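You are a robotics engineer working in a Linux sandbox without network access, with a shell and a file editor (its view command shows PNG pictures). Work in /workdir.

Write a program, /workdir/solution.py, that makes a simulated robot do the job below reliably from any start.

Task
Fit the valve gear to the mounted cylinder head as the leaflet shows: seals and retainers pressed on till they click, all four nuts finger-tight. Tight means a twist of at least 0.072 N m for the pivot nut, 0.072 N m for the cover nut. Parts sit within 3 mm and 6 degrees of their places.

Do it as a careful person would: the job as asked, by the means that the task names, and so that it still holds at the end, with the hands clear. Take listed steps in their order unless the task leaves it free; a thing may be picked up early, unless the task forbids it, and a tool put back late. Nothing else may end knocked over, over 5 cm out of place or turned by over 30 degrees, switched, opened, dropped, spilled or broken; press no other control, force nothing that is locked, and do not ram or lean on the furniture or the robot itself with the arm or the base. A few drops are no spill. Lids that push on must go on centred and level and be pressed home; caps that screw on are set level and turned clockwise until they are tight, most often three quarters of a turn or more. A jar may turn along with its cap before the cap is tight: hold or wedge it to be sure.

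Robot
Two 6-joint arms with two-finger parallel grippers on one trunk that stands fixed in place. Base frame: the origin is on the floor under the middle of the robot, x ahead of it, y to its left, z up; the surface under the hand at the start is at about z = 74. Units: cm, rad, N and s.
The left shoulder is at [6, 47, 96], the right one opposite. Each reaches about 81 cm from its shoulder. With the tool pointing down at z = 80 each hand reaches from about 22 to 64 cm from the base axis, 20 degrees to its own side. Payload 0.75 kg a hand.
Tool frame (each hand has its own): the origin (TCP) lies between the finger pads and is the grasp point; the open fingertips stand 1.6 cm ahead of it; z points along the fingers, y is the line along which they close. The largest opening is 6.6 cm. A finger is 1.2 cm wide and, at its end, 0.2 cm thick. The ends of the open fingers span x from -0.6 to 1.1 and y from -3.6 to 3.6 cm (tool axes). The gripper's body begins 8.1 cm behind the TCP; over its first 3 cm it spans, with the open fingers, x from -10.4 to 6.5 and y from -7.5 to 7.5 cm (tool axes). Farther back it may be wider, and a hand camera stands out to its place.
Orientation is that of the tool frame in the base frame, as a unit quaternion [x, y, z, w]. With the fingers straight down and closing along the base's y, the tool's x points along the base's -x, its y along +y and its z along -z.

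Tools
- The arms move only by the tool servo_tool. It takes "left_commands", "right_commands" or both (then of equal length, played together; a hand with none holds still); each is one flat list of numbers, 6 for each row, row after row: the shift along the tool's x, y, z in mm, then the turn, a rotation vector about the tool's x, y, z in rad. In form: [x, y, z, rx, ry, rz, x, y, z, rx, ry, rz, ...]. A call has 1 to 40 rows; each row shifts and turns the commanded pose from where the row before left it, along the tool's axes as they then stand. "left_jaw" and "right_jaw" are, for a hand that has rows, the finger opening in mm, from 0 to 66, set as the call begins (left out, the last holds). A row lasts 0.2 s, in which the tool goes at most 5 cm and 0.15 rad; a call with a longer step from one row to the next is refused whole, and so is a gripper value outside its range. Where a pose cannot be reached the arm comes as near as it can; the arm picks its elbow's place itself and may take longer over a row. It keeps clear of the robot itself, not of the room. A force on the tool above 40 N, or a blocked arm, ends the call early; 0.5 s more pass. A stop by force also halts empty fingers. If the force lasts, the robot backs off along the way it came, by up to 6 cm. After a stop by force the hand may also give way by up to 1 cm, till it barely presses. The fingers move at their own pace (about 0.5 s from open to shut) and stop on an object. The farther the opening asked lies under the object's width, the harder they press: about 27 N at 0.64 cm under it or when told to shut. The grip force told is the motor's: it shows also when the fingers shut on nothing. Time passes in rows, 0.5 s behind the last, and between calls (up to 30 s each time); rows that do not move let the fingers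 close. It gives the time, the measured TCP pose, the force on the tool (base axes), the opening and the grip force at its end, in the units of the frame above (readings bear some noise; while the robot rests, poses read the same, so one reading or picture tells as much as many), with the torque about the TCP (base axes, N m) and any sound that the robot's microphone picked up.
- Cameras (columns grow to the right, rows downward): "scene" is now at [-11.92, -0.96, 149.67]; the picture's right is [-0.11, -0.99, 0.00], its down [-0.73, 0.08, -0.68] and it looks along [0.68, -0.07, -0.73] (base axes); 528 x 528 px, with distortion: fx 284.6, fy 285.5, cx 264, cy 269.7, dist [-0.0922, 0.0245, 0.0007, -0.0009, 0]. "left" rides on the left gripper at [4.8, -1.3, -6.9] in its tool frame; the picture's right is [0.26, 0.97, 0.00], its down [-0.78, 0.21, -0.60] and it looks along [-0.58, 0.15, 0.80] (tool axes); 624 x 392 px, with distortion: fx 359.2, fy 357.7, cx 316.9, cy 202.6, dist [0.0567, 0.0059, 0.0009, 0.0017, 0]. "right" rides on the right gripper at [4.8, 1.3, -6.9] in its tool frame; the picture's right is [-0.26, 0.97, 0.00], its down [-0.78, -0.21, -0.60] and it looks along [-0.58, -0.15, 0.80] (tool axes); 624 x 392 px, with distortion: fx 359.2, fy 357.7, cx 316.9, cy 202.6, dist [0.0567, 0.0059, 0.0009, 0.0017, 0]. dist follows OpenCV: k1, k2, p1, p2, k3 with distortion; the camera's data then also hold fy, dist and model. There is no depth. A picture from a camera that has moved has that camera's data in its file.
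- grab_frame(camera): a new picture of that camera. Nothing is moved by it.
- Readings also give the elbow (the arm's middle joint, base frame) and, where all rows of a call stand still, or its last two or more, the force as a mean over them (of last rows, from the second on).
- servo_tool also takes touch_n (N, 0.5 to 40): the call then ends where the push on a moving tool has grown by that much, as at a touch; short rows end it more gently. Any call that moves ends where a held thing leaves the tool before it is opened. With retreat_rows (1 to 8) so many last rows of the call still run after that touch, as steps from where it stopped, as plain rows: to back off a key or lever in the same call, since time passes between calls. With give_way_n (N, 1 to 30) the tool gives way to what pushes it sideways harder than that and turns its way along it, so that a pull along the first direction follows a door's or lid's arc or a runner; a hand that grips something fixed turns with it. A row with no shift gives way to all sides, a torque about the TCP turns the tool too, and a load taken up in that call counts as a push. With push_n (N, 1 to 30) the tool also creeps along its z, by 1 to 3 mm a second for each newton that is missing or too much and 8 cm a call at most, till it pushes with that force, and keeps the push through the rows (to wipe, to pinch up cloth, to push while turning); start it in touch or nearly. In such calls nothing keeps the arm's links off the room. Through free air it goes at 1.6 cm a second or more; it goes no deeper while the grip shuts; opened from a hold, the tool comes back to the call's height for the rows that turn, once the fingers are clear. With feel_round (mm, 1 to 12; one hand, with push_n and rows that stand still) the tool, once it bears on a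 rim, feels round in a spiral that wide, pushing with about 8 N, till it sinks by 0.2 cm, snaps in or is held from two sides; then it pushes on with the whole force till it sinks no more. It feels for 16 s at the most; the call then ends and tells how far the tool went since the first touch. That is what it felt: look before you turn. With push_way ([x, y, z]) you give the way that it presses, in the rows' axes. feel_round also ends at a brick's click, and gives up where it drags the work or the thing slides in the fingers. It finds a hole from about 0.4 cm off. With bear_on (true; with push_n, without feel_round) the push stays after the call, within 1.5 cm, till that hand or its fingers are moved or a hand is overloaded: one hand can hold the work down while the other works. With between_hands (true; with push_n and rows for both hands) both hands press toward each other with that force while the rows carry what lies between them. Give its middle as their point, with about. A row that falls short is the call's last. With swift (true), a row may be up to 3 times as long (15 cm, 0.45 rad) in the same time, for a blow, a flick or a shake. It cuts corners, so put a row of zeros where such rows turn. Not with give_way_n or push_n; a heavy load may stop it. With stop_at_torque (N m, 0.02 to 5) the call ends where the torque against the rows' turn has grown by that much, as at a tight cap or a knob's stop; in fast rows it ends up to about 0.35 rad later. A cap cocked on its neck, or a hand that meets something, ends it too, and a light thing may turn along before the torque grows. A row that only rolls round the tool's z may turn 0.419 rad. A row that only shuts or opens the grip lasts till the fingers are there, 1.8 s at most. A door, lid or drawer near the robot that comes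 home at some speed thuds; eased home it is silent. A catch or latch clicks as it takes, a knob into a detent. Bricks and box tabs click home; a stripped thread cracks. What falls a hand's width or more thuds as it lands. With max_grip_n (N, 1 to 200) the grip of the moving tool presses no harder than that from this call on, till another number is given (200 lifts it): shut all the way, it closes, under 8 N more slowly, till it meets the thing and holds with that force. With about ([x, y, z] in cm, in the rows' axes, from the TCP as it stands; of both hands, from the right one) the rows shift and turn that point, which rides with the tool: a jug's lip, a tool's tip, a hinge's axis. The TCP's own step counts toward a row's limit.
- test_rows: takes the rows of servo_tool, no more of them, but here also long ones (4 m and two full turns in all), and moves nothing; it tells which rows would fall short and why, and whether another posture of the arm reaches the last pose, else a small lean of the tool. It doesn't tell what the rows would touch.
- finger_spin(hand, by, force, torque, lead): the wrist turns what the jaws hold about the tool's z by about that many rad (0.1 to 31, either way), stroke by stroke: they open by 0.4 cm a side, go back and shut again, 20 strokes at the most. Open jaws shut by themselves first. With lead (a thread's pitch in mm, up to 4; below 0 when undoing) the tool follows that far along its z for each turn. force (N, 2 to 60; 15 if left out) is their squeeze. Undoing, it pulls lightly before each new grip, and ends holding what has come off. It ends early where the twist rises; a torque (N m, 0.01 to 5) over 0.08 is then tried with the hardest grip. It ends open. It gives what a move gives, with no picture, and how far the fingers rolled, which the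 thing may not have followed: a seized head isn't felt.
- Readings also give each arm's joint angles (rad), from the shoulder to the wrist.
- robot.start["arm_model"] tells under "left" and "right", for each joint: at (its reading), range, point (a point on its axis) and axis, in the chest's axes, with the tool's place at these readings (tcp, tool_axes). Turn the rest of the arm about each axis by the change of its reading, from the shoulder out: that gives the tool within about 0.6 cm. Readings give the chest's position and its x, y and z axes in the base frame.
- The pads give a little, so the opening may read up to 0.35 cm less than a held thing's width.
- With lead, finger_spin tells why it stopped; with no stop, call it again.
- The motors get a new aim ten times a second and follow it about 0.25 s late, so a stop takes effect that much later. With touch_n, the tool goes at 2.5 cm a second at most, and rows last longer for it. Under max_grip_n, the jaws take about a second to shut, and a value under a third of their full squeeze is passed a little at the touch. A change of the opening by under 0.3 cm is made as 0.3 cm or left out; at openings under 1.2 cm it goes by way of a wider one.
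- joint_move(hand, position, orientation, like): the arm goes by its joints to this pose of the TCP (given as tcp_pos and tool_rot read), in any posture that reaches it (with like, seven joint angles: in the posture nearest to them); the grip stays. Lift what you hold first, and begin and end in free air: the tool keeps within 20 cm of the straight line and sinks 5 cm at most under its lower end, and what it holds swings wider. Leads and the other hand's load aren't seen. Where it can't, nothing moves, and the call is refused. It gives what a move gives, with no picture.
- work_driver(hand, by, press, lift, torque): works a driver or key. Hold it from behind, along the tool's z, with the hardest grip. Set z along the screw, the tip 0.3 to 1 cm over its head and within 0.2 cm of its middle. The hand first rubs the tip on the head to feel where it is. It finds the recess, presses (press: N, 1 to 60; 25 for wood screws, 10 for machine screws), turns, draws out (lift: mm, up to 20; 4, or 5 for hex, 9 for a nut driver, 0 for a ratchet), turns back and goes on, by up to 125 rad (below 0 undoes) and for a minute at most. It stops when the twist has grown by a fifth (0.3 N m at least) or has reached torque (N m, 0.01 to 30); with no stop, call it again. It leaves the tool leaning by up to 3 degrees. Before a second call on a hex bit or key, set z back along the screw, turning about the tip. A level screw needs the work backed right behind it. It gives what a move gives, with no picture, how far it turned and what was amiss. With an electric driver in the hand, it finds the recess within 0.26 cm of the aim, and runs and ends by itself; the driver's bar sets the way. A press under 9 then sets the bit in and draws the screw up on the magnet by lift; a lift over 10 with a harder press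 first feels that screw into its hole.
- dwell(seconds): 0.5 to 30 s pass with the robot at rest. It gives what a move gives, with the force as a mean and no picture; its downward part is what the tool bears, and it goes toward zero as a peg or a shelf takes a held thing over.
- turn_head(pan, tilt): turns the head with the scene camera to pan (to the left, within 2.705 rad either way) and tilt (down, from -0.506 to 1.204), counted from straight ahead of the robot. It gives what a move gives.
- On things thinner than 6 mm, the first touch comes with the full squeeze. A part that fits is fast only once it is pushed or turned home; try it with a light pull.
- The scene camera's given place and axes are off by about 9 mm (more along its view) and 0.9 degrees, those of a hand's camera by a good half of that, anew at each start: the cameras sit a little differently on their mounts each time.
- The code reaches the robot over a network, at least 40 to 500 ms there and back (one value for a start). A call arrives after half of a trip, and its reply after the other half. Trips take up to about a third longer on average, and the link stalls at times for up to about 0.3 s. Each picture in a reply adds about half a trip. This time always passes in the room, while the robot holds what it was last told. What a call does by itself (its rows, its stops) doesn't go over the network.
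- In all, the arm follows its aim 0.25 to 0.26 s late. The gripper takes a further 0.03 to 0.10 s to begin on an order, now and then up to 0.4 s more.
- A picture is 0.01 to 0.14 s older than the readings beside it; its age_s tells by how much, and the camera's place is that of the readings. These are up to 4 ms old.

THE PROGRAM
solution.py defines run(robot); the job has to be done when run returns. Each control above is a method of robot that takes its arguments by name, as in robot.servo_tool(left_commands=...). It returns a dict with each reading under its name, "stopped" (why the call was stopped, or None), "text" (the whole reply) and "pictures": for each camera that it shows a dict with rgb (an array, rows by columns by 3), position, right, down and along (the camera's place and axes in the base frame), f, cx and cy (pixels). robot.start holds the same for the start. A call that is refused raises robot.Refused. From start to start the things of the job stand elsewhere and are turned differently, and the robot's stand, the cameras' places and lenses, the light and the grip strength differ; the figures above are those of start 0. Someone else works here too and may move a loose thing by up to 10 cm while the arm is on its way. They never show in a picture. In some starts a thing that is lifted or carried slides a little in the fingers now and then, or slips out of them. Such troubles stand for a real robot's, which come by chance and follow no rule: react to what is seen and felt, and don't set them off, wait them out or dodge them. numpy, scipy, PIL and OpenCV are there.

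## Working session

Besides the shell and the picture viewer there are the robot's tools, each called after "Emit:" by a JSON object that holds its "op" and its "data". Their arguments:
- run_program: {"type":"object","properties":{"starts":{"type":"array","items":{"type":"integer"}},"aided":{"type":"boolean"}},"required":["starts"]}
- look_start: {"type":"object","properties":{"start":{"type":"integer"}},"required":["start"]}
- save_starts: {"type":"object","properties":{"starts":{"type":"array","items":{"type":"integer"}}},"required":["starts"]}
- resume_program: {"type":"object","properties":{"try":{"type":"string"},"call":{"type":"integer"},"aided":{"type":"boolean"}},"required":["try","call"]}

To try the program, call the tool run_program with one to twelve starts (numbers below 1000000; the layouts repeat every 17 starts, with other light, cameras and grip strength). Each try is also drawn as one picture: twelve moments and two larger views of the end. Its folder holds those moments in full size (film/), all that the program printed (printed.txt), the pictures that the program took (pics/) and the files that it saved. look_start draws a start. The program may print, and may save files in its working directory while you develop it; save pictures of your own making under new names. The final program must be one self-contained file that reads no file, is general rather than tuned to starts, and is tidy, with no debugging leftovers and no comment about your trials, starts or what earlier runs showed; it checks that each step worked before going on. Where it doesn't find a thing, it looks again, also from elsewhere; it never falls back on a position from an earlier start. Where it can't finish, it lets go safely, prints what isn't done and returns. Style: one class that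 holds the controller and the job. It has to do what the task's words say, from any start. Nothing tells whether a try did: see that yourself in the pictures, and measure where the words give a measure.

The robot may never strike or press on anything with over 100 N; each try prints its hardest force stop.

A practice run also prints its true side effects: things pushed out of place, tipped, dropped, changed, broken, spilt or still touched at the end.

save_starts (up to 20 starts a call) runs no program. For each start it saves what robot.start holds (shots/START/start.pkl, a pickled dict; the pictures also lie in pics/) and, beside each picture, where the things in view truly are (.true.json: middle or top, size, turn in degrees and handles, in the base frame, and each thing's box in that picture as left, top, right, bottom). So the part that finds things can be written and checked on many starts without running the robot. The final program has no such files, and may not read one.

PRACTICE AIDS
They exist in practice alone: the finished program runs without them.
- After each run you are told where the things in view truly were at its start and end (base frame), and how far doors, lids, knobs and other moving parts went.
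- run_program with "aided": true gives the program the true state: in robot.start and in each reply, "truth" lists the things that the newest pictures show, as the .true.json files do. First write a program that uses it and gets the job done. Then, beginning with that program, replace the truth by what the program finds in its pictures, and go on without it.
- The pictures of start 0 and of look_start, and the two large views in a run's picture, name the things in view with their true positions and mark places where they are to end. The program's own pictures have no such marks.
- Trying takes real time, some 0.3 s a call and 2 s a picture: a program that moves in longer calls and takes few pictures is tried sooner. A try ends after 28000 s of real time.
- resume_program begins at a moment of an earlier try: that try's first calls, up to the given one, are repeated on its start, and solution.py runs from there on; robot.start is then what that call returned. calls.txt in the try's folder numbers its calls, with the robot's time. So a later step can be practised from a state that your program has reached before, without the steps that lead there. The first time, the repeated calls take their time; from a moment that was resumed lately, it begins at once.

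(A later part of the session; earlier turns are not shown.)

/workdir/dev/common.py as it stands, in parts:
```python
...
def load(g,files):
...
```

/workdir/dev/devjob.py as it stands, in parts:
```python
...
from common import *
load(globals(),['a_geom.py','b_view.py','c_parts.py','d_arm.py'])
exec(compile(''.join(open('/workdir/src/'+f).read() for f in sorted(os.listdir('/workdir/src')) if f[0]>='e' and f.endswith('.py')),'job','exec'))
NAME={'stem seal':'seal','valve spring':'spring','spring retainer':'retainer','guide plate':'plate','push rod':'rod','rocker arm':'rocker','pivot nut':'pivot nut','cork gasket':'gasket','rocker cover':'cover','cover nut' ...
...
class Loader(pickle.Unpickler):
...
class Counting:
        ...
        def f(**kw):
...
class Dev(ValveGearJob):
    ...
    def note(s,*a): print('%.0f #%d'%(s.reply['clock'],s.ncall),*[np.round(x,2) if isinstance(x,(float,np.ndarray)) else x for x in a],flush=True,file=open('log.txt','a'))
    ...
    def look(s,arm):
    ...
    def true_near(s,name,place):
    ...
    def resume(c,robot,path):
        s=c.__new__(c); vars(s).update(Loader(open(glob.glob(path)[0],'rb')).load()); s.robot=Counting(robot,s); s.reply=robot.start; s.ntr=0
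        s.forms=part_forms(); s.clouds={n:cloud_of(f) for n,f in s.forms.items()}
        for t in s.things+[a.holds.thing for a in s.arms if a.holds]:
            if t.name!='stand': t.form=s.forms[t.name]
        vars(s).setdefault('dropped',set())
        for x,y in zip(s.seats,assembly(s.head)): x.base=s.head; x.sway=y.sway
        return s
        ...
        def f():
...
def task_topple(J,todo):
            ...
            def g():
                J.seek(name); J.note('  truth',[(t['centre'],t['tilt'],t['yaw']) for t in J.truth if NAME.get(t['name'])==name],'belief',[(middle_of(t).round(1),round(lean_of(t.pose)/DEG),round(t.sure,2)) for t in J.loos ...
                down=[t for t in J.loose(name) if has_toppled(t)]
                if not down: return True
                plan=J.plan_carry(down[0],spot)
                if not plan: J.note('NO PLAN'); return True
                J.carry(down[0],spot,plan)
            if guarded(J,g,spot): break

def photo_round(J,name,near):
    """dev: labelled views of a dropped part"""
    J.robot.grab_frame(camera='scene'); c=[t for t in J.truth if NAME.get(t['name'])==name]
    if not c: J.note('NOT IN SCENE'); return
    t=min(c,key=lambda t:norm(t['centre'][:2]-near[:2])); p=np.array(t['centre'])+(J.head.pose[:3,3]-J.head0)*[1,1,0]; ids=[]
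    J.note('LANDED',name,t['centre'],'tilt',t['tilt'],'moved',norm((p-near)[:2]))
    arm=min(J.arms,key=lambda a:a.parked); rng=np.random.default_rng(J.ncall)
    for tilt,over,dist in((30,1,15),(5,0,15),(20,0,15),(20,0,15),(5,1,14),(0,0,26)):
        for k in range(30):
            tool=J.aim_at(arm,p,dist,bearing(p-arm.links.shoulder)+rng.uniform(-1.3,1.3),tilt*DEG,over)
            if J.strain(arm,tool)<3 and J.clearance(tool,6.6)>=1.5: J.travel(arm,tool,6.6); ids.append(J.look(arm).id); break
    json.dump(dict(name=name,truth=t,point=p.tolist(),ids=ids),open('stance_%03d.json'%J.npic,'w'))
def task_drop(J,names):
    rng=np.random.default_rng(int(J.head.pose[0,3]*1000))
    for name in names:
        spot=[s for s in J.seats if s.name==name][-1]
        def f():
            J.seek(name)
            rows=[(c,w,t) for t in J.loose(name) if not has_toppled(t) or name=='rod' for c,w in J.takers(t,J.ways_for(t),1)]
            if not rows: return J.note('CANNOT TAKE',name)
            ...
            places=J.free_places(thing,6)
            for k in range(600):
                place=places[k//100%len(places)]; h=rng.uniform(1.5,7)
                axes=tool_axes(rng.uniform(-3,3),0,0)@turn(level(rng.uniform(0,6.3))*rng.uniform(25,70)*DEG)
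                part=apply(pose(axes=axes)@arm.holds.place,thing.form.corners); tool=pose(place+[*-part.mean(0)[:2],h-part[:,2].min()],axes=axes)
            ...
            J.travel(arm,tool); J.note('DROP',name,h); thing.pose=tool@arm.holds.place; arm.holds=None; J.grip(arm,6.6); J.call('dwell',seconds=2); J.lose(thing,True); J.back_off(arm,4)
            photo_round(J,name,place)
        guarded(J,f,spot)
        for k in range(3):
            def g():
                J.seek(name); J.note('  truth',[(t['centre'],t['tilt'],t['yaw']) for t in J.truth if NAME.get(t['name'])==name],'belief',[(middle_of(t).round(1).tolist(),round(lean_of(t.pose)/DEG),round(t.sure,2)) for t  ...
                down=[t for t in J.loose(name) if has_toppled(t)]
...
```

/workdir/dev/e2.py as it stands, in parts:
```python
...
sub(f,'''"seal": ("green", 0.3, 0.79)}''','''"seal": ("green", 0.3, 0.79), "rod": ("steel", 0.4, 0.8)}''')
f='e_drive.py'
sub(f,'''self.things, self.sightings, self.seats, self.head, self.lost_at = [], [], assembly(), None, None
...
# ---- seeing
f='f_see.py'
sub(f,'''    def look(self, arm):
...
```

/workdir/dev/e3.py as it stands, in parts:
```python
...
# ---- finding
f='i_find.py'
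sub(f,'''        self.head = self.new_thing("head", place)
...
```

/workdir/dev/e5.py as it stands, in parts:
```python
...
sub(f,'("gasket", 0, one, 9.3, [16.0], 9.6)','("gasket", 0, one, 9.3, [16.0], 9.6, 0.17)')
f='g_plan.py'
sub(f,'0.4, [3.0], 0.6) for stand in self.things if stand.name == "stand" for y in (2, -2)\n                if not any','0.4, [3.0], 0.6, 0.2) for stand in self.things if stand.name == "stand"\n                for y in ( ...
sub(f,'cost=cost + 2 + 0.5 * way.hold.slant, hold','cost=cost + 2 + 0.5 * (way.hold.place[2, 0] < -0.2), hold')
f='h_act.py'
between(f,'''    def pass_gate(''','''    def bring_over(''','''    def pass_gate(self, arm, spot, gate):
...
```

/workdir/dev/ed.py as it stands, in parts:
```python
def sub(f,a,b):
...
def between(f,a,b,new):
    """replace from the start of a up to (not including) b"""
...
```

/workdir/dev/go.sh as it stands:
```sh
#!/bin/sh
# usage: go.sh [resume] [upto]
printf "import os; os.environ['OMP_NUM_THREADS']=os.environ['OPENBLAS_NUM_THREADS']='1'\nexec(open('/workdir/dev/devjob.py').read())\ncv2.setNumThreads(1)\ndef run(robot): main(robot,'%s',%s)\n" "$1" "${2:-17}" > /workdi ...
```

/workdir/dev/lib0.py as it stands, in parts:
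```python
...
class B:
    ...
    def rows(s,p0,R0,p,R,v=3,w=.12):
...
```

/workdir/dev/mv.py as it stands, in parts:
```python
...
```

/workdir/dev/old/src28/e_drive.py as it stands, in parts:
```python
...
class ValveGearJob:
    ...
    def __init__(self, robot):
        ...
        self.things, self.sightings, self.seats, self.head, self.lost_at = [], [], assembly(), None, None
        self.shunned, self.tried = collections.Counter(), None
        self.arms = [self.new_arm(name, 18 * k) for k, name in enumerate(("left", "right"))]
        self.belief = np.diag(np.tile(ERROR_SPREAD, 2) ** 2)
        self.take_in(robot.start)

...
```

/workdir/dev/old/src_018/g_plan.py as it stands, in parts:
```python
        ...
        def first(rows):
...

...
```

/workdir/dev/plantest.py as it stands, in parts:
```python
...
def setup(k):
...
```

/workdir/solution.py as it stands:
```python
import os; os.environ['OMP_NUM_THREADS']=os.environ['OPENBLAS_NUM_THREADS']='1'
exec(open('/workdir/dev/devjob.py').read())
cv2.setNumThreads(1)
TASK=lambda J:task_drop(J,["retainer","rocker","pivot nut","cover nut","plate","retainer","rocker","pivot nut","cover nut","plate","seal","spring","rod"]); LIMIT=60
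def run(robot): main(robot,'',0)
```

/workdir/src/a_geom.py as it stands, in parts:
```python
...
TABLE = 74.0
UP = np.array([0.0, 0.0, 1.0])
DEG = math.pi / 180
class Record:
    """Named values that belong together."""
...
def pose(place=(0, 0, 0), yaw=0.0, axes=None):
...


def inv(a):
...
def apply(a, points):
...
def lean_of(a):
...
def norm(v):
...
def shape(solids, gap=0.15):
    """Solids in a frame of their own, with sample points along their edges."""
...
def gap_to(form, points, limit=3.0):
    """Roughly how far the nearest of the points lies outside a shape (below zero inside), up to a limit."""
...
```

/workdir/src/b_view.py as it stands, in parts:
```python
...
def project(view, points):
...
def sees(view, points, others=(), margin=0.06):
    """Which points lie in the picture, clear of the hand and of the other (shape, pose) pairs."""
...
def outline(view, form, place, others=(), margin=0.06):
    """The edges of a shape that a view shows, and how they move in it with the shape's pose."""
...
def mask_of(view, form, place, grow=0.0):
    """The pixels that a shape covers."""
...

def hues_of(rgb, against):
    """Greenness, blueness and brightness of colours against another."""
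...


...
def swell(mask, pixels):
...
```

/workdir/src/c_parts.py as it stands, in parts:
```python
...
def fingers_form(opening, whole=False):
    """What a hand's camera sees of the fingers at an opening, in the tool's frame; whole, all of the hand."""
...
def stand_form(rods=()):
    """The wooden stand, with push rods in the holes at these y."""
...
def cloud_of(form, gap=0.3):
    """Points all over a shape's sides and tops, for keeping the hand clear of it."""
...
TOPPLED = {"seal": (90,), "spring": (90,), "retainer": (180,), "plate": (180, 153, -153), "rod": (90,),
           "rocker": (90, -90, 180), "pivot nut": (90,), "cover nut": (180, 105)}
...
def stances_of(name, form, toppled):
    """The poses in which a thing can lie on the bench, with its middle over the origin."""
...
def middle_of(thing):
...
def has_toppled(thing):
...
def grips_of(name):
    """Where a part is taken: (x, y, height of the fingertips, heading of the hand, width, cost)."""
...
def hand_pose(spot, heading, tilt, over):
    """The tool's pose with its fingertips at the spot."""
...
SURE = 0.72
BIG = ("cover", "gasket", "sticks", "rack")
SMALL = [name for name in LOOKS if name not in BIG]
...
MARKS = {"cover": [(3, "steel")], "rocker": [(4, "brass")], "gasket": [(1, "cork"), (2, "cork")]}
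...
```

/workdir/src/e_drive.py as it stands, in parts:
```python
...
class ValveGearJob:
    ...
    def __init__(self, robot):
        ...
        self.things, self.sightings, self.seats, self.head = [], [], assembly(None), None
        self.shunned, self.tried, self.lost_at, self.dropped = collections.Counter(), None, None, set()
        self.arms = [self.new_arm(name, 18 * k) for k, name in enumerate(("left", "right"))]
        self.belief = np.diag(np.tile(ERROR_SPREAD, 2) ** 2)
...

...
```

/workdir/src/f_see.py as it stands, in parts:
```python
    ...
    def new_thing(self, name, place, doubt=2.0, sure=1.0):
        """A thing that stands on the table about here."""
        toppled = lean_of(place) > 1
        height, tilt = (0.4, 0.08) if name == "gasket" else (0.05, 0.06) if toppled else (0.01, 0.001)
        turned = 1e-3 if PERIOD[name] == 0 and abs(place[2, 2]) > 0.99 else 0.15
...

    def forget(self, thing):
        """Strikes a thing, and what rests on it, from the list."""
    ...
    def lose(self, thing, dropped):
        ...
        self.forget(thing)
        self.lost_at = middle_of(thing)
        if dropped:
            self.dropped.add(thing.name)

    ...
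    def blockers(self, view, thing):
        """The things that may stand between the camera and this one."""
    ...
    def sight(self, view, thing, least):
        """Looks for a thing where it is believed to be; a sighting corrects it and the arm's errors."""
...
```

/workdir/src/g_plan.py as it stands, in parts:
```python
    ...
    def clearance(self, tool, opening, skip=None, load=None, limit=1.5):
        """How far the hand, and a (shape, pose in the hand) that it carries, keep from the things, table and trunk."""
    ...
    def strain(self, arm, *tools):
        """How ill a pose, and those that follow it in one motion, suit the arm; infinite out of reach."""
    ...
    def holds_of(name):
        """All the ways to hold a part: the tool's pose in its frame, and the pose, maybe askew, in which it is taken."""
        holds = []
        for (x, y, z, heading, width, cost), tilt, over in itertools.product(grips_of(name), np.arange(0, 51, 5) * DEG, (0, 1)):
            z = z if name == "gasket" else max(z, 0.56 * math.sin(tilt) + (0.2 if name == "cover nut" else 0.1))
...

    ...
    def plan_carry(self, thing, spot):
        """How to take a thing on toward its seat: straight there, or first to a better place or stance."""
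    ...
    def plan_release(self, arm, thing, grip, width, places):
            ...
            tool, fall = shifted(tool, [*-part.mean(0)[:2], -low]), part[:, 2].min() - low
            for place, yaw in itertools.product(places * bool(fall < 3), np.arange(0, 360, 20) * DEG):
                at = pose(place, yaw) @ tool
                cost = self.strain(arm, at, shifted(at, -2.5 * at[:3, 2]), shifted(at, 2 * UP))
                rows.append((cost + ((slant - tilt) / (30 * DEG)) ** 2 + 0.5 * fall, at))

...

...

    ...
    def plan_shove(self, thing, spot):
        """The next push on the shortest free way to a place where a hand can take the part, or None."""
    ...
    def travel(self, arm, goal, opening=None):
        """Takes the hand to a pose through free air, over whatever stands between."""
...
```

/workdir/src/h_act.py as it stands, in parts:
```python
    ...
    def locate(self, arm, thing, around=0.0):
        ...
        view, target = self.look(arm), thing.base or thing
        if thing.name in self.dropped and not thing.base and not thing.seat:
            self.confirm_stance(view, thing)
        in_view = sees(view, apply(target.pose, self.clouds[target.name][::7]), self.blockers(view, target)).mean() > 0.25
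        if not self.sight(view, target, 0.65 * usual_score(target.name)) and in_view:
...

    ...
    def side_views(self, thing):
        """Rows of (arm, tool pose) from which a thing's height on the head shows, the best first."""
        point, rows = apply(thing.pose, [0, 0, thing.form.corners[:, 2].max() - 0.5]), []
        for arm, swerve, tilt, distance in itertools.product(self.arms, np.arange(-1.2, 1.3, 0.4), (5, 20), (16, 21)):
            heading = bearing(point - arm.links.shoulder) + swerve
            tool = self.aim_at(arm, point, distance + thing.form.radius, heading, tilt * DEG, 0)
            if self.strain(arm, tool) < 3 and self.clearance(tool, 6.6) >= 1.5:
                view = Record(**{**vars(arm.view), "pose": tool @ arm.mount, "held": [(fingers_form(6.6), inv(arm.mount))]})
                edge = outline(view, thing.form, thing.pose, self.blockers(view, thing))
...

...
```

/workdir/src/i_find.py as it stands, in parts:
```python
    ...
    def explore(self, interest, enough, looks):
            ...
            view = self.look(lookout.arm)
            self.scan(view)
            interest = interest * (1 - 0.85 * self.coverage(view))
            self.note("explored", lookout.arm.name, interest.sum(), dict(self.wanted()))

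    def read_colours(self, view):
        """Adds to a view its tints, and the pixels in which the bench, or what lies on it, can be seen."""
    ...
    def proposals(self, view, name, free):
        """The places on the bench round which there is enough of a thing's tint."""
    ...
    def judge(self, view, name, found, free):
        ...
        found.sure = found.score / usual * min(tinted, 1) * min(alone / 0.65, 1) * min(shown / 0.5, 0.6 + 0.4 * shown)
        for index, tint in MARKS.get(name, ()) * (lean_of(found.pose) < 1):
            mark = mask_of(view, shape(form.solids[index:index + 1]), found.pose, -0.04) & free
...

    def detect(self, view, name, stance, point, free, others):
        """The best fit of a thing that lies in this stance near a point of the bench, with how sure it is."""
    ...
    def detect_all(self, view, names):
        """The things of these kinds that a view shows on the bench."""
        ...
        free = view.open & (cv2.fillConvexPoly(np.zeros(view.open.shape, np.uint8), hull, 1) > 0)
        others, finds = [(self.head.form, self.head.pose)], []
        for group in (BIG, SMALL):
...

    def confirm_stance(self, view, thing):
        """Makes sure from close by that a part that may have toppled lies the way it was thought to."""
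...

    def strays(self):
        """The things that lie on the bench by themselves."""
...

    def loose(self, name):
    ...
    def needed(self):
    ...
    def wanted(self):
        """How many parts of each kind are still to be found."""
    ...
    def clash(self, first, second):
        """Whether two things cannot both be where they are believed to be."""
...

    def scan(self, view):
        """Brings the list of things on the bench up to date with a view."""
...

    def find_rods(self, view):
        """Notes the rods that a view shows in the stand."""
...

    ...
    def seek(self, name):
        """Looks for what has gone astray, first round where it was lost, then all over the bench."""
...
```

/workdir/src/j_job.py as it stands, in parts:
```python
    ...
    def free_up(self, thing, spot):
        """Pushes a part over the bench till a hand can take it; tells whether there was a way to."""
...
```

View /workdir/dev/out.jpg

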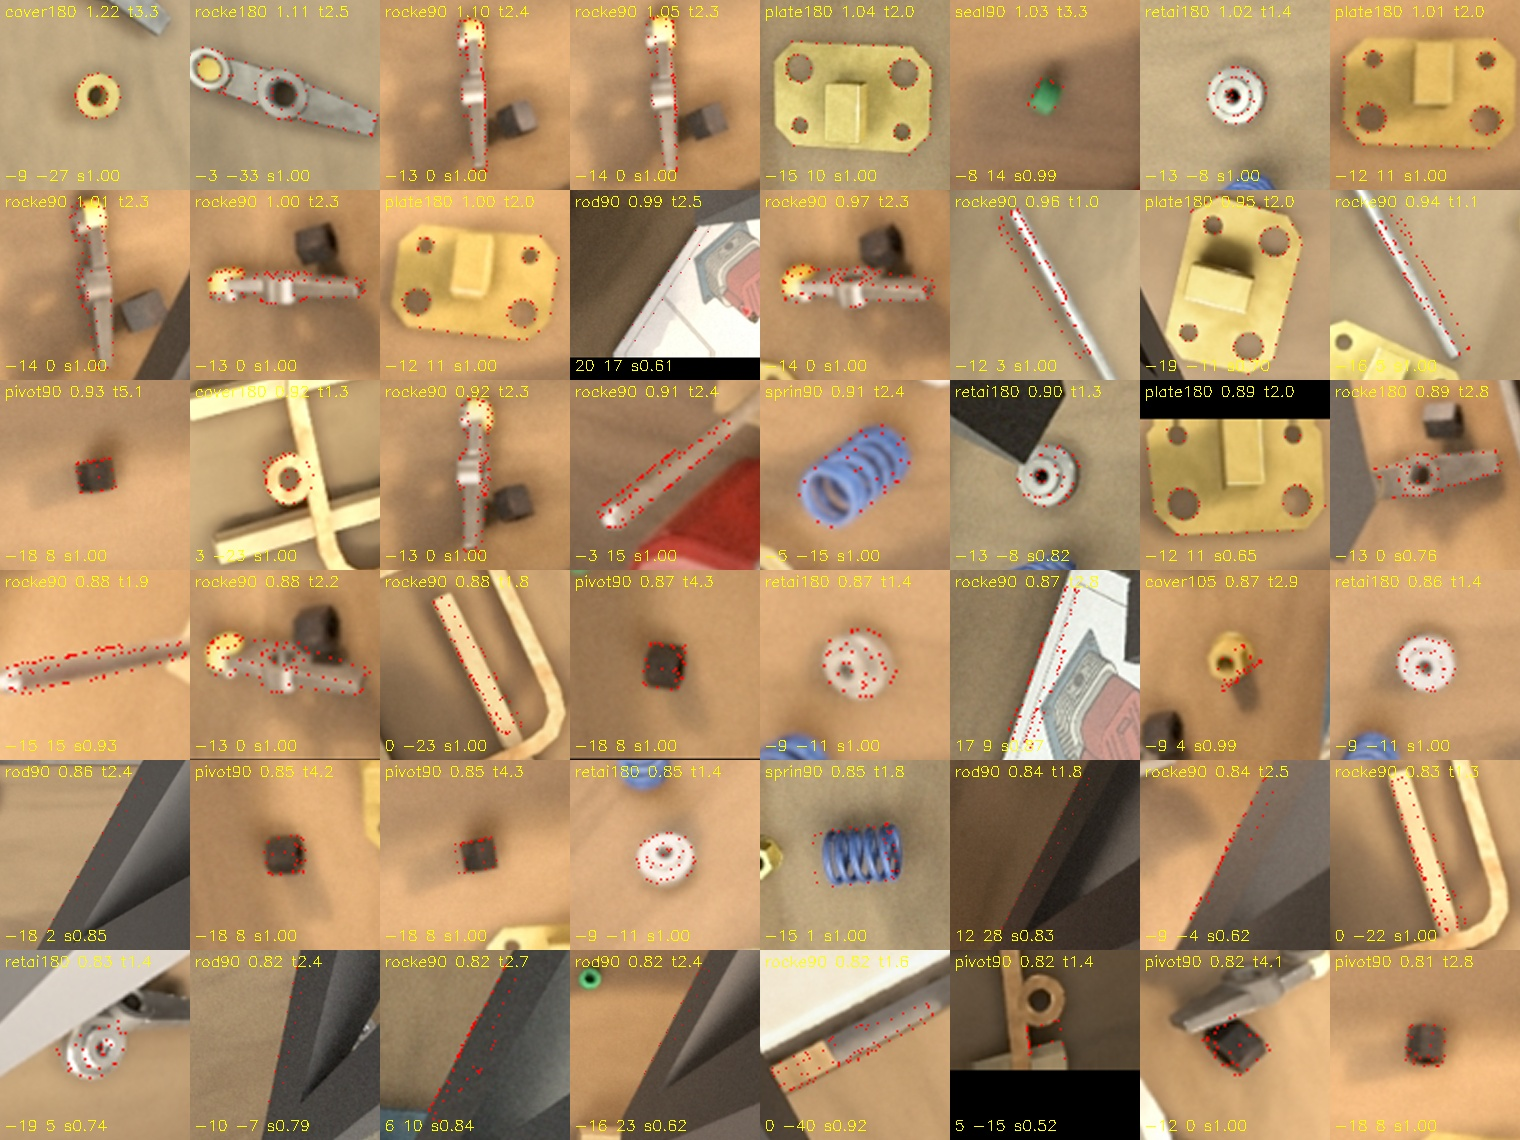

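```bash
cd /workdir; cat > dev/t.py <<'E'
exec(open('/workdir/dev/devjob.py').read())
R=Loader(open('/workdir/dev/st_all.pkl','rb')).load()
for r in R:
    fs=r['fs']
    if max(f.sure for f in fs)<.6: continue
    if r['name']=='rocker' and r['tilt']!=90: print(r['tilt'],'d%d s%d'%(r['dist'],r['slant']),*['| %.2f %.2f sh%.1f %s'%(f.score,f.expl,f.shown,f.marks) for f in (fs[0],fs[3]) if hasattr(f,'pose')])
    if r['name']=='rocker' and r['tilt']==90 and r['dist']>14.5: print(r['tilt'],'d%d s%d'%(r['dist'],r['slant']),*['| %.2f %.2f sh%.1f %s'%(f.score,f.expl,f.shown,f.marks) for f in fs[1:3] if hasattr(f,'pose')])
    if r['name']=='spring' and r['tilt']==0 and fs[0].sure*fs[0].expl<1.2*fs[1].sure*fs[1].expl: print('spring d%d s%d'%(r['dist'],r['slant']),*['| %.2f %.2f sh%.1f off %.1f'%(f.score,f.expl,f.shown,f.off) for f in fs])
E
python dev/t.py
```

```text
0 d15 s36 | 0.66 0.64 sh0.6 [0, 0, 0, 0] | 0.59 0.63 sh0.5 [0, 0, 0, 0]
0 d15 s54 | 0.75 0.88 sh1.0 [275, 0.79, 60, 0.18] | 0.50 0.81 sh1.0 [110, 0.44, 182, 0.38]
0 d14 s31 | 0.70 0.82 sh1.0 [264, 0.85, 46, 0.2] | 0.52 0.81 sh0.9 [87, 0.37, 168, 0.54]
0 d16 s20 | 0.71 0.76 sh1.0 [304, 0.74, 17, 0.0] | 0.61 0.79 sh1.0 [75, 0.13, 185, 0.49]
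0 d16 s54 | 0.83 0.70 sh0.5 [162, 0.49, 35, 0.23] | 0.75 0.64 sh0.5 [43, 0.65, 67, 0.48]
0 d9 s50 | 0.74 0.81 sh0.9 [259, 0.64, 26, 0.19] | 0.57 0.82 sh0.9 [70, 0.34, 184, 0.32]
0 d16 s16 | 0.75 0.75 sh0.9 [304, 0.92, 14, 0.36] | 0.68 0.79 sh0.9 [76, 0.33, 186, 0.59]
0 d15 s19 | 0.66 0.81 sh1.0 [336, 0.9, 52, 0.63] | 0.61 0.79 sh1.0 [114, 0.75, 198, 0.68]
0 d16 s17 | 0.70 0.87 sh1.0 [362, 0.59, 56, 0.82] | 0.59 0.88 sh1.0 [135, 0.81, 211, 0.56]
0 d17 s41 | 0.72 0.87 sh1.0 [364, 0.85, 89, 0.38] | 0.59 0.86 sh1.0 [137, 0.74, 185, 0.71]
0 d8 s36 | 0.61 0.74 sh1.0 [285, 0.84, 16, 0.19] | 0.55 0.78 sh1.0 [71, 0.44, 185, 0.51]
spring d17 s61 | 0.67 0.45 sh1.0 off 0.3 | 0.68 0.59 sh1.0 off 1.1
spring d18 s61 | 0.66 0.46 sh1.0 off 0.6 | 0.63 0.61 sh1.0 off 1.2
90 d15 s7 | 0.75 0.80 sh1.0 [208, 0.37, 221, 0.2] | 0.60 0.72 sh1.0 [202, 0.0, 217, 0.0]
90 d14 s34 | 0.72 0.77 sh1.0 [182, 0.4, 130, 0.09] | 0.54 0.64 sh1.0 [148, 0.0, 190, 0.0]
90 d14 s50 | 0.77 0.83 sh1.0 [117, 0.69, 116, 0.16] | 0.60 0.76 sh1.0 [233, 0.25, 85, 0.19]
90 d15 s13 | 0.67 0.80 sh1.0 [266, 0.87, 99, 0.15] | 0.52 0.72 sh1.0 [285, 0.0, 103, 0.0]
177 d11 s14 | 0.63 0.60 sh1.0 [303, 0.2, 15, 0.53] | 0.68 0.65 sh1.0 [67, 0.22, 184, 0.11]
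177 d15 s23 | 0.72 0.78 sh1.0 [299, 0.26, 18, 0.33] | 0.73 0.85 sh1.0 [69, 0.29, 184, 0.21]
177 d9 s48 | 0.39 0.52 sh0.9 [327, 0.42, 25, 0.0] | 0.45 0.48 sh1.0 [67, 0.0, 180, 0.0]
177 d10 s13 | 0.50 0.58 sh1.0 [298, 0.0, 14, 0.0] | 0.45 0.59 sh1.0 [69, 0.0, 185, 0.0]
0 d11 s35 | 0.68 0.82 sh0.9 [302, 0.76, 23, 0.09] | 0.54 0.85 sh0.9 [72, 0.68, 185, 0.61]
0 d13 s25 | 0.72 0.86 sh1.0 [365, 0.93, 68, 0.72] | 0.63 0.88 sh1.0 [125, 0.95, 185, 0.8]
0 d15 s22 | 0.73 0.80 sh1.0 [304, 0.84, 18, 0.0] | 0.69 0.84 sh1.0 [75, 0.2, 186, 0.56]
0 d15 s34 | 0.78 0.82 sh1.0 [300, 0.91, 30, 0.27] | 0.68 0.84 sh1.0 [71, 0.51, 183, 0.48]
0 d16 s30 | 0.65 0.77 sh1.0 [335, 0.65, 69, 0.45] | 0.47 0.73 sh1.0 [102, 0.62, 185, 0.45]
0 d11 s9 | 0.70 0.83 sh1.0 [304, 0.59, 15, 0.47] | 0.64 0.84 sh1.0 [69, 0.36, 187, 0.48]
0 d17 s18 | 0.71 0.79 sh1.0 [306, 0.81, 16, 0.25] | 0.68 0.81 sh1.0 [75, 0.21, 186, 0.49]
0 d12 s25 | 0.65 0.66 sh0.9 [220, 0.5, 55, 0.4] | 0.54 0.67 sh0.9 [72, 0.61, 114, 0.62]
spring d15 s41 | 0.69 0.38 sh0.4 off 0.5 | 0.49 0.59 sh0.5 off 0.4
spring d17 s48 | 0.65 0.49 sh1.0 off 0.1 | 0.68 0.53 sh1.0 off 1.2
spring d13 s50 | 0.64 0.38 sh1.0 off 0.2 | 0.61 0.41 sh1.0 off 0.8
90 d14 s48 | 0.76 0.84 sh1.0 [125, 0.72, 129, 0.2] | 0.56 0.77 sh1.0 [234, 0.35, 78, 0.15]
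90 d17 s30 | 0.77 0.89 sh1.0 [156, 0.38, 160, 0.05] | 0.57 0.82 sh1.0 [125, 0.0, 180, 0.0]
90 d15 s36 | 0.59 0.75 sh1.0 [290, 0.55, 54, 0.2] | 0.44 0.75 sh1.0 [136, 0.74, 185, 0.45]
90 d16 s53 | 0.63 0.82 sh1.0 [328, 0.59, 66, 0.39] | 0.48 0.84 sh1.0 [98, 0.36, 186, 0.5]
90 d15 s53 | 0.64 0.82 sh1.0 [334, 0.57, 71, 0.41] | 0.49 0.84 sh1.0 [102, 0.41, 185, 0.51]
90 d15 s9 | 0.63 0.61 sh1.0 [240, 0.0, 274, 0.0] | 0.75 0.73 sh1.0 [182, 0.69, 189, 0.12]
177 d16 s22 | 0.74 0.83 sh1.0 [304, 0.28, 16, 0.44] | 0.72 0.90 sh1.0 [76, 0.26, 186, 0.13]
177 d15 s44 | 0.62 0.75 sh0.8 [250, 0.19, 1, 1.0] | 0.52 0.67 sh0.9 [72, 0.0, 181, 0.0]
177 d15 s23 | 0.47 0.69 sh1.0 [369, 0.28, 58, 0.29] | 0.58 0.77 sh1.0 [132, 0.27, 187, 0.06]
177 d10 s14 | 0.70 0.69 sh1.0 [300, 0.28, 14, 0.57] | 0.73 0.77 sh1.0 [71, 0.3, 185, 0.18]
```

```bash
cd /workdir; cat > dev/t.py <<'E'
exec(open('/workdir/dev/devjob.py').read())
shell=cloud_of(shape(fingers_form(6.6, True).solids[-4:]), 1.5)
for over in(0,1):
    print(over,[(t,round(float(apply(hand_pose([0,0,.6],0,t*DEG,over),shell)[:,2].min()),1)) for t in range(30,91,5)])
E
python dev/t.py; python - <<'E'
import sys; sys.path.insert(0,'/workdir/dev')
E
grep -n "#10[4-9] \|#11[0-5] " runs/032_start11/log.txt | cut -c1-200; python dev/mv.py 032_start11 300 320 | cut -c1-200
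```

```text
0 [(30, 4.4), (35, 3.5), (40, 2.6), (45, 1.7), (50, 0.8), (55, -0.1), (60, -1.0), (65, -1.9), (70, -2.7), (75, -3.6), (80, -4.4), (85, -5.2), (90, -5.9)]
1 [(30, 5.6), (35, 4.3), (40, 3.0), (45, 1.6), (50, 0.2), (55, -1.2), (60, -2.5), (65, -3.8), (70, -5.1), (75, -6.4), (80, -7.6), (85, -8.7), (90, -9.8)]
99:314 #107 gripped rocker 1.57 33.1
100:314 #108   !! servo_tool ['stopped in row 5 (right hand): the held thing left the tool; the commanded pose is now the measured one']
101:316 #108 TROUBLE the rocker has left the fingers
102:316 #108 CHECKPOINT t01 call 108
103:328 #113   v42 head score 0.73 len 174 sur 0.6 mm [-0.2  0.4  0.5] deg [-0.1  0.   0.2]
104:328 #113    finds [('sticks', np.float64(0.61), 0), ('rocker', np.float64(1.19), 180), ('plate', np.float64(1.05), 0), ('spring', np.float64(1.06), 0), ('retainer', np.float64(0.99), 0), ('seal', 
105:328 #113 explored right 71.54 {}
106:334 #115    stances rocker [0.8  0.52 0.68 0.94] 0.0
107:334 #115 TROUBLE the rocker lies another way up than it seemed from afar
108:334 #115 CHECKPOINT t02 call 115
307 travel       q  move [   2.2    5.2   10.   -35.2   -1.5 -235.6] aim-q [ 0.17 -0.31  0.36 -0.29 -0.14 -0.03] miss [ 0.01  0.06 -0.09  0.17 -0.11 -0.09] [ 0.1  1.  -0.1]
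309 pick         q  move [ 0.3  6.5  1.6 -0.1 -8.1  0.3] aim-q [ 0.18 -0.44  0.32  0.15 -0.26  0.03] miss [-0.01  0.14  0.01 -0.35  0.05  0.19] [ 0.3 -1.1 -1. ]
310 pick         q  move [-0.   1.  -0.1  0.4 -1.2 -0.5] aim-q [-0.15 -0.54 -0.34  0.14 -0.68  0.08] miss [ 0.02  0.18 -0.31 -0.04  0.46 -0.21] [-0.  -0.  -0.2]
311 settle       q  move [-0.   0.3  0.3  0.  -1.   0.2] aim-q [-0.02 -0.35  0.35  0.05 -0.34  0.  ] miss [ 0.04 -0.06  0.05 -0.03  0.01  0.2 ] [-0.3  0.   0.3]
320 recover      q  move [-0.  -6.3 -1.5 -0.1  7.8  0.1] aim-q [ 0.04 -2.86 -0.54 -0.12 -0.01  0.25] miss [-0.02  0.39 -0.07  0.05  0.12 -0.09] [-0.5 -0.6 -2.6]
```

```bash
cd /workdir; python - <<'E'
import sys; sys.path.insert(0,'dev')
from ed import *
sub('b_view.py','''def hues_of(rgb, against):''','''def explained(view, edge, region):
    """The share of the picture's edges within a region that lie on an outline."""
    across, down = (cv2.Sobel(view.smooth, cv2.CV_32F, *order, scale=1 / 8) for order in ((1, 0), (0, 1)))
    slope = np.sum(across ** 2 + down ** 2, 2) / (1.6 + 0.03 * view.smooth.mean(2)) ** 2
    clear, lines = (slope / (1 + slope)) ** 2 * region, np.zeros(region.shape, np.uint8)
    half = edge.along * (4.7 * edge.weights[:, None]).clip(0.7, 2.8)
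    cv2.polylines(lines, list(np.round(np.stack([edge.pixels - half, edge.pixels + half], 1)).astype(np.int32)), False, 1, 5)
    return clear[lines > 0].sum() / (clear.sum() + 1e-6)


def hues_of(rgb, against):''')
sub('i_find.py','''            self.scan(view)
            interest =''','''            for thing in self.scan(view):
                if self.wanted()[thing.name]:
                    self.examine(thing)
            interest =''')
sub('i_find.py','''        for index, tint in MARKS.get(name, ()) * (lean_of(found.pose) < 1):''','''        if lean_of(found.pose) > 1:
            found.sure *= min(alone / 0.8, 1) * min(shown / 0.85, 1)
        for index, tint in MARKS.get(name, ()):''')
between('i_find.py','''        others, finds = [(self.head.form''','''    def strays(''','''        others, finds, unknown = [(self.head.form, self.head.pose)], [], self.unknown_in(view) if self.dropped else None
        for group in (BIG, SMALL):
            trials = [(name, stance, free & unknown if lean_of(stance) > 1 else free) for name in group if name in names
                      for stance in stances_of(name, self.forms[name], name in self.dropped and self.wanted()[name] > 0)]
            rivals = [self.detect(view, name, stance, point, pixels, others) for name, stance, pixels in trials
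                      for point in self.proposals(view, name, pixels)]
            for found in sorted(rivals, key=lambda f: -f.sure - 0.1 * (f.name in ("plate", "rocker"))):
                if found.sure > 0.55 and (found.mask & free).sum() > 0.6 * found.mask.sum():
                    free = free & ~swell(found.mask, 2)
                    others.append((self.forms[found.name], found.pose))
                    finds.append(found)
        return finds

    def unknown_in(self, view):
        """The pixels that show neither a finger nor any known thing."""
        fingers = shape(fingers_form(round(view.opening, 1), True).solids[:-4], 3.0)
        masks = [mask_of(view, thing.form, thing.pose, 0.8 if thing.base or thing.name == "leaflet" else 0.15)
                 for thing in self.things if thing.sure > SURE]
        return view.open & ~np.any([*masks, mask_of(view, fingers, self.tool(view.arm, view.q), 0.2)], 0)

    def cup_shows(self, view, place):
        """How well a rocker's brass cap and the steel collar under it show where this pose puts them."""
        form, agree = self.forms["rocker"], []
        for solids, brass in (((1, 4), True), ((5,), False)):
            points = apply(place, cloud_of(shape([form.solids[k] for k in solids]), 0.12))
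            u, v = np.round(project(view, points[sees(view, points, [(form, place)])])).astype(int).T
            agree += list(view.tints["brass"][v, u] == brass)
        return np.mean([0.5, *agree])

    def weigh_stances(self, view, thing):
        """The best fit of a part in each way that it can lie, with the weight that a view gives to it."""
        self.read_colours(view)
        name, others, middle = thing.name, self.blockers(view, thing), middle_of(thing) * [1, 1, 0] + TABLE * UP
        free = self.unknown_in(view)
        points = [middle] + [point for point in self.proposals(view, name, free) if norm(point - middle) < 2.0][:1]
        finds = [max((self.detect(view, name, stance, point, free, others) for point in points), key=lambda f: f.sure)
                 for stance in stances_of(name, thing.form, True)]
        region = swell(np.any([found.mask for found in finds if found.sure] + [~free & free], 0), 2) & free
        for found in finds:
            found.weight = found.sure and found.sure * explained(view, outline(view, thing.form, found.pose, others), region)
            if name == "rocker" and found.sure:
                found.weight *= 0.4 + self.cup_shows(view, found.pose)
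        return finds

    def examine(self, thing):
        """Looks from two sides at what may be a toppled part, and notes it as it lies."""
        if any(name == thing.name and norm(point - middle_of(thing)) < 2.0 for name, point in self.barren):
            return
        rounds = []
        for arm, tool in self.side_views(thing)[:2]:
            self.travel(arm, tool, 6.6)
            view = self.look(arm)
            self.sight(view, self.head, 0.55)
            rounds.append(self.weigh_stances(view, thing))
        best = (0.0, None) if rounds else (1.0, thing)
        for finds in zip(*rounds):
            middles = [apply(found.rest, thing.form.centre) for found in finds if found.sure]
            found = max(finds, key=lambda f: f.sure)
            if found.sure > SURE - 0.04:
                weight = sum(f.weight for f in finds) / (1 + norm(middles[0] - middles[-1]) ** 2)
                best = max(best, (weight, found), key=lambda row: row[0])
        self.note("   examined", thing.name, middle_of(thing), *[np.array([(f.sure, f.weight) for f in finds]).ravel() for finds in zip(*rounds)], best[1] and lean_of(best[1].rest) / DEG, self.true_near(thing.name, thing.pose))
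        if best[1] is None:
            self.barren.append((thing.name, middle_of(thing)))
        else:
            self.admit(self.new_thing(thing.name, best[1].rest, 0.5, max(best[1].sure, thing.sure)))

''')
between('i_find.py','''    def scan(self''','''    def find_rods(''','''    def admit(self, new):
        """Adds a thing to the list, unless a surer one is in its way."""
        rivals = [thing for thing in self.strays() if self.clash(new, thing)]
        if all(new.sure > rival.sure for rival in rivals):
            for rival in rivals:
                self.forget(rival)
            self.things.append(self.new_thing("stand", new.pose, 0.7) if new.name == "rack" and new.sure > SURE else new)

    def scan(self, view):
        """Brings the list of things on the bench up to date with a view; returns the finds that need a closer look."""
        self.sight(view, self.head, 0.55)
        names, rods, doubtful = [*self.needed(), "sticks"], self.wanted()["rod"], []
        if rods and not any(thing.name == "stand" for thing in self.things):
            names, self.forms["rack"] = names + ["rack"], stand_form((2, -2)[:rods])
        finds = [self.new_thing(found.name, found.rest, 0.7, found.sure) for found in self.detect_all(view, names)]
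        self.note("   finds", [(t.name, round(float(t.sure), 2), round(lean_of(t.pose) / DEG)) for t in finds])
        for thing in self.strays():
            points = apply(thing.pose, thing.form.corners)
            plain = sees(view, points, self.blockers(view, thing), 0.3).all() and norm(points[0] - view.pose[:3, 3]) < 38
            found = any(new.name == thing.name and norm(middle_of(new) - middle_of(thing)) < 1.2 for new in finds)
            if plain and not found and not has_toppled(thing):
                thing.sure *= 0.7
                if thing.sure < 0.5:
                    self.forget(thing)
        for new in finds:
            if new.name not in self.dropped or new.name not in TOPPLED:
                self.admit(new)
            elif new.sure > SURE - 0.07 and not any(self.clash(new, thing) for thing in self.loose(new.name)):
                doubtful.append(new)
        self.find_rods(view)
        return doubtful

''')
sub('h_act.py','''        if thing.name in self.dropped and not thing.base and not thing.seat:
            self.confirm_stance(view, thing)
''','')
sub('h_act.py','''        point, rows = apply(thing.pose, [0, 0, thing.form.corners[:, 2].max() - 0.5]), []
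        for arm, swerve''','''        point, rows = middle_of(thing), []
        point[2] = apply(thing.pose, thing.form.corners)[:, 2].max() - 0.5
        for arm, swerve''')
sub('h_act.py','''            if self.strain(arm, tool) < 3 and self.clearance(tool, 6.6) >= 1.5:
                view = Record(''','''            if not arm.holds and self.strain(arm, tool) < 3 and self.clearance(tool, 6.6) >= 1.5:
                view = Record(''')
sub('h_act.py','''"""Rows of (arm, tool pose) from which a thing's height on the head shows, the best first."""''','''"""Rows of (free arm, tool pose) from which a thing's height shows, the best first."""''')
sub('f_see.py','''(0.05, 0.06) if toppled''','''(0.03, 0.015) if toppled''')
sub('f_see.py','''        self.lost_at = middle_of(thing)
''','''        self.lost_at, self.barren = middle_of(thing), []
''')
sub('e_drive.py','''        self.shunned, self.tried, self.lost_at, self.dropped = collections.Counter(), None, None, set()
''','''        self.shunned, self.tried = collections.Counter(), None
        self.lost_at, self.dropped, self.barren = None, set(), []
''')
sub('g_plan.py','''places * bool(fall < 3)''','''places * bool(fall < 1.3)''')
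sub('g_plan.py','''                rows.append((cost + ((slant - tilt) / (30 * DEG)) ** 2 + 0.5 * fall, at))''','''                cost += 0.3 * max(self.head.pose[0, 3] - 13 - place[0], 0)
                rows.append((cost + ((slant - tilt) / (30 * DEG)) ** 2 + 0.5 * fall, at))''')
sub('g_plan.py','''        holds = []
        for (x, y, z, heading, width, cost), tilt, over in itertools.product(grips_of(name), np.arange(0, 51, 5) * DEG, (0, 1)):''','''        holds, tilts = [], np.arange(0, 76 if name == "rod" else 51, 5) * DEG
        for (x, y, z, heading, width, cost), tilt, over in itertools.product(grips_of(name), tilts, (0, 1)):''')
s=open('dev/devjob.py').read()
s=s.replace("vars(s).setdefault('dropped',set())","vars(s).setdefault('dropped',set()); vars(s).setdefault('barren',[])")
open('dev/devjob.py','w').write(s)
E
cat > dev/toppletest.py <<'E'
exec(open('/workdir/dev/plantest.py').read().split("if __name__")[0])
for k in map(int,sys.argv[1:]):
    J=setup(k); rng=np.random.default_rng(k); out=[]; T0=time.time()
    for spot in J.seats:
        c=[t for t in J.things if t.name==spot.name and t.seat is None]
        if c:
            thing=c[0]; J.things=[t for t in J.things if t is not thing]
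            if spot.name in TOPPLED:
                for _ in range(200):
                    S=stances_of(spot.name,thing.form,True)[spot.name!='rod':]; a=rng.integers(len(S)); r=6 if spot.name=='rod' else 3
                    new=J.new_thing(spot.name,pose([*(middle_of(thing)[:2]+rng.uniform(-r,r,2)),74],rng.uniform(0,6.3))@S[a])
                    if all(gap_to(new.form,apply(inv(new.pose)@o.pose,J.clouds[o.name]))>.1 for o in J.things): break
                J.things.append(new); t0=time.time(); p=J.plan_carry(new,spot); res=''
                if not p:
                    sh=J.plan_shove(new,spot); res='shove' if sh else 'NONE'
                if res or time.time()-t0>15: out.append('%s%d@%s %s %.0fs'%(spot.name,TOPPLED[spot.name][a],(middle_of(new)-J.head.pose[:3,3])[:2].round(0),res,time.time()-t0))
                J.things=[t for t in J.things if t is not new]
        t=J.new_thing(spot.name,J.head.pose@spot.place); t.seat=spot; spot.part=t; J.things.append(t)
    print(k,J.head.pose[:2,3],out,'%.0fs'%(time.time()-T0),flush=True)
E
export OMP_NUM_THREADS=1; (timeout 560 python dev/toppletest.py 0 1 2 3 4 5 > dev/o1.txt 2>&1 & timeout 560 python dev/toppletest.py 7 8 9 10 11 14 > dev/o2.txt 2>&1; wait); cat dev/o1.txt dev/o2.txt
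```

```text
0 [45. -3.] ['seal90@[-24.  21.] shove 5s', 'cover nut105@[-3. 11.] shove 14s'] 55s
1 [50. 22.] ['rocker90@[11.  0.] NONE 8s'] 42s
2 [55.  2.] [] 45s
3 [55.  7.] ['seal90@[ 5. 13.] shove 4s', 'pivot nut90@[-1. 10.] shove 12s'] 44s
4 [50.  7.] ['retainer180@[11.  1.] shove 11s', 'pivot nut90@[10.  9.] shove 12s'] 54s
5 [45. -8.] ['spring90@[-10.  -2.] shove 33s'] 75s
7 [50. -8.] ['seal90@[ 2. 13.] shove 16s', 'pivot nut90@[10. -1.] NONE 14s'] 73s
8 [50.  2.] ['rocker-90@[12. -2.] NONE 5s'] 38s
9 [55. -3.] ['spring90@[-9. -3.] shove 30s', 'pivot nut90@[ 10. -17.] shove 8s'] 67s
10 [55. -8.] [] 29s
11 [45.  2.] ['rocker180@[10. -3.] NONE 10s', 'pivot nut90@[ 9. 12.] NONE 27s'] 91s
14 [ 50. -18.] ['seal90@[14. 16.] NONE 13s', 'rocker-90@[ 1. -9.] shove 19s', 'pivot nut90@[10.  2.] NONE 17s', 'cover nut180@[11.  9.] NONE 51s'] 131s
```

```bash
cd /workdir; python - <<'E'
s=open('dev/devjob.py').read()
i=s.index("def photo_round"); j=s.index("def task_drop"); s=s[:i]+s[j:]
s=s.replace("            photo_round(J,name,place)\n","").replace("h=rng.uniform(1.5,7)","h=rng.uniform(2,5)").replace("rng.uniform(25,70)","rng.uniform(45,80)")
s=s.replace("""        for k in range(3):
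            def g():
                J.seek(name); J.note('  truth',[(t['centre'],t['tilt'],t['yaw']) for t in J.truth if NAME.get(t['name'])==name],'belief',[(middle_of(t).round(1).tolist()""","""        for k in range(5):
            def g():
                J.seek(name); J.note('  belief',[(middle_of(t).round(1).tolist()""")
s=s.replace("""                if not plan: J.note('NO PLAN'); return True
                if plan.final""","""                if not plan: J.note('NO PLAN'); return not J.free_up(down[0],spot)
                if plan.final""")
open('dev/devjob.py','w').write(s)
E
dev/go.sh "" 0; sed -i 's/^def run/TASK=lambda J:task_drop(J,["retainer","rocker","pivot nut","cover nut","plate","rod","rocker","retainer","cover nut","seal","spring"]); LIMIT=60\ndef run/' solution.py
```

```text
(no output)
```

Emit:
{"op": "run_program", "data": {"starts": [11,27,19], "aided": true}}

```text
start 11: the program ran to its end; ended at 1552 s after 633 calls; force stops 0; side effects: none; picture: runs/033_start11/film.png
truly, at the start (base frame, cm): valve spring middle [31.4, 3.1, 75.5], turned -116.0 degrees; push rod middle [35.5, 26.0, 79.8], turned -90.0 degrees; rocker arm middle [57.2, -3.2, 74.5], turned 160.0 degrees; valve spring middle [36.1, -6.4, 75.5], turned 133.0 degrees; push rod middle [35.5, 22.0, 79.8], turned -90.0 degrees; rocker arm middle [35.3, -14.3, 74.5], turned 91.0 degrees; guide plate middle [35.8, -25.0, 74.8], turned -169.0 degrees; cork gasket middle [48.2, -18.5, 74.9], turned -90.0 degrees; rocker cover middle [52.7, 21.9, 77.5], turned -2.0 degrees; stem seal middle [33.6, -18.9, 74.4], turned -79.0 degrees; stem seal middle [53.1, -6.6, 74.4], turned 176.0 degrees; spring retainer middle [36.5, 15.0, 74.4], turned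 -6.0 degrees; spring retainer middle [43.3, -33.8, 74.4], turned 36.0 degrees; pivot nut middle [42.8, -7.0, 74.6], turned -105.0 degrees; pivot nut middle [54.4, 13.1, 74.6], turned 2.0 degrees; cover nut middle [35.0, -31.9, 74.5], turned 52.0 degrees
truly, at the end (base frame, cm): valve spring middle [23.9, 4.6, 75.2], turned 153.0 degrees; push rod middle [35.5, 26.0, 79.8], turned -90.0 degrees; valve spring middle [36.1, -6.4, 75.5], turned 133.0 degrees; push rod middle [35.5, 22.0, 79.8], turned 147.0 degrees; rocker arm middle [33.9, 4.2, 74.5], turned 30.0 degrees; guide plate middle [29.4, -11.1, 74.8], turned 153.0 degrees; cork gasket middle [48.2, -18.5, 74.9], turned -90.0 degrees; rocker cover middle [52.7, 21.9, 77.5], turned -2.0 degrees; stem seal middle [37.4, -19.1, 74.4], turned 60.0 degrees; spring retainer middle [28.4, -0.2, 74.4], turned -110.0 degrees; spring retainer middle [43.3, -33.8, 74.4], turned 36.0 degrees; pivot nut middle [39.0, -12.6, 74.7], turned 149.0 degrees; cover nut middle [37.1, -13.8, 74.5], turned 95.0 degrees; bronze bush middle [33.5, 45.0, 74.6], turned -90.0 degrees; orange banded socket middle [26.3, -50.5, 75.5], turned -90.0 degrees; pink banded socket middle [31.7, -53.3, 75.5], turned -90.0 degrees

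start 27: the program ran to its end; ended at 1143 s after 450 calls; force stops 0; side effects: none; picture: runs/033_start27/film.png
truly, at the start (base frame, cm): valve spring middle [37.7, -5.7, 75.5], turned 37.0 degrees; push rod middle [45.5, 16.0, 79.8], turned -90.0 degrees; rocker arm middle [39.2, 4.8, 74.5], turned 101.0 degrees; valve spring middle [49.0, -17.4, 75.5], turned 57.0 degrees; push rod middle [45.5, 12.0, 79.8], turned -90.0 degrees; rocker arm middle [38.1, -31.8, 74.5], turned 106.0 degrees; guide plate middle [51.2, -42.0, 74.8], turned -106.0 degrees; cork gasket middle [58.3, -27.9, 74.9], turned -91.0 degrees; rocker cover middle [64.4, 15.8, 77.5], turned -7.0 degrees; stem seal middle [41.4, -1.0, 74.4], turned -6.0 degrees; stem seal middle [51.1, 3.8, 74.4], turned -166.0 degrees; spring retainer middle [41.7, -21.1, 74.4], turned -85.0 degrees; spring retainer middle [49.9, -24.2, 74.4], turned -87.0 degrees; pivot nut middle [54.1, 13.7, 74.6], turned 7.0 degrees; pivot nut middle [50.5, -30.9, 74.6], turned -28.0 degrees; cover nut middle [41.1, 22.2, 74.5], turned -3.0 degrees
truly, at the end (base frame, cm): valve spring middle [32.6, -9.4, 75.5], turned 91.0 degrees; push rod middle [42.5, -6.0, 74.3], turned -113.0 degrees; rocker arm middle [44.6, 1.4, 74.5], turned 78.0 degrees; valve spring middle [49.0, -17.4, 75.5], turned 57.0 degrees; push rod middle [45.5, 12.0, 79.8], turned -90.0 degrees; rocker arm middle [36.5, 20.3, 74.5], turned -142.0 degrees; guide plate middle [39.2, -14.5, 74.8], turned 141.0 degrees; cork gasket middle [58.3, -27.9, 74.9], turned -91.0 degrees; rocker cover middle [64.4, 15.8, 77.5], turned -7.0 degrees; stem seal middle [34.7, 3.2, 74.4], turned -48.0 degrees; stem seal middle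 [51.1, 3.8, 74.4], turned -166.0 degrees; spring retainer middle [33.0, -1.3, 74.4], turned -141.0 degrees; spring retainer middle [49.9, -24.2, 74.4], turned -87.0 degrees; pivot nut middle [36.2, 7.7, 74.6], turned -149.0 degrees; cover nut middle [41.2, 6.4, 74.5], turned -95.0 degrees; steel plate middle [42.5, 45.0, 74.9], turned -90.0 degrees

start 19: the program ran to its end; ended at 1068 s after 440 calls; force stops 1, the hardest at 56 N; side effects: none; picture: runs/033_start19/film.png
truly, at the start (base frame, cm): valve spring middle [42.4, 9.1, 75.5], turned -89.0 degrees; push rod middle [45.5, 26.0, 79.8], turned -90.0 degrees; rocker arm middle [37.8, 4.5, 74.5], turned -4.0 degrees; valve spring middle [41.9, -7.3, 75.5], turned 105.0 degrees; push rod middle [45.5, 22.0, 79.8], turned -90.0 degrees; rocker arm middle [51.4, -30.7, 74.5], turned -79.0 degrees; guide plate middle [41.8, -31.5, 74.8], turned 102.0 degrees; cork gasket middle [57.5, -20.3, 74.8], turned -90.0 degrees; rocker cover middle [55.2, 30.9, 77.5], turned 113.0 degrees; stem seal middle [44.3, 14.4, 74.4], turned -127.0 degrees; stem seal middle [45.9, -23.6, 74.4], turned -63.0 degrees; spring retainer middle [45.8, -17.8, 74.4], turned 3.0 degrees; spring retainer middle [50.0, 16.3, 74.4], turned -53.0 degrees; pivot nut middle [34.1, 22.8, 74.6], turned -113.0 degrees; pivot nut middle [55.4, 14.8, 74.6], turned -173.0 degrees; cover nut middle [48.1, -5.7, 74.5], turned 26.0 degrees
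truly, at the end (base frame, cm): valve spring middle [41.5, 14.0, 75.5], turned 129.0 degrees; rocker arm middle [33.5, -7.2, 74.4], turned 142.0 degrees; valve spring middle [41.9, -7.3, 75.5], turned 105.0 degrees; push rod middle [45.5, 22.0, 79.8], turned -90.0 degrees; rocker arm middle [51.4, -30.7, 74.5], turned -79.0 degrees; guide plate middle [34.1, -14.1, 74.8], turned -141.0 degrees; cork gasket middle [57.5, -20.3, 74.8], turned -90.0 degrees; rocker cover middle [55.2, 30.9, 77.5], turned 113.0 degrees; stem seal middle [37.4, 13.5, 74.4], turned -45.0 degrees; spring retainer middle [35.0, 1.0, 74.4], turned 63.0 degrees; spring retainer middle [36.8, -6.2, 74.4], turned 118.0 degrees; pivot nut middle [41.3, 0.0, 74.7], turned 32.0 degrees; pivot nut middle [55.4, 14.8, 74.6], turned -173.0 degrees; cover nut middle [36.0, 6.5, 74.5], turned 4.0 degrees; orange banded socket middle [36.3, -50.5, 75.5], turned -90.0 degrees; green banded socket middle [36.3, -56.1, 75.5], turned -90.0 degrees
```

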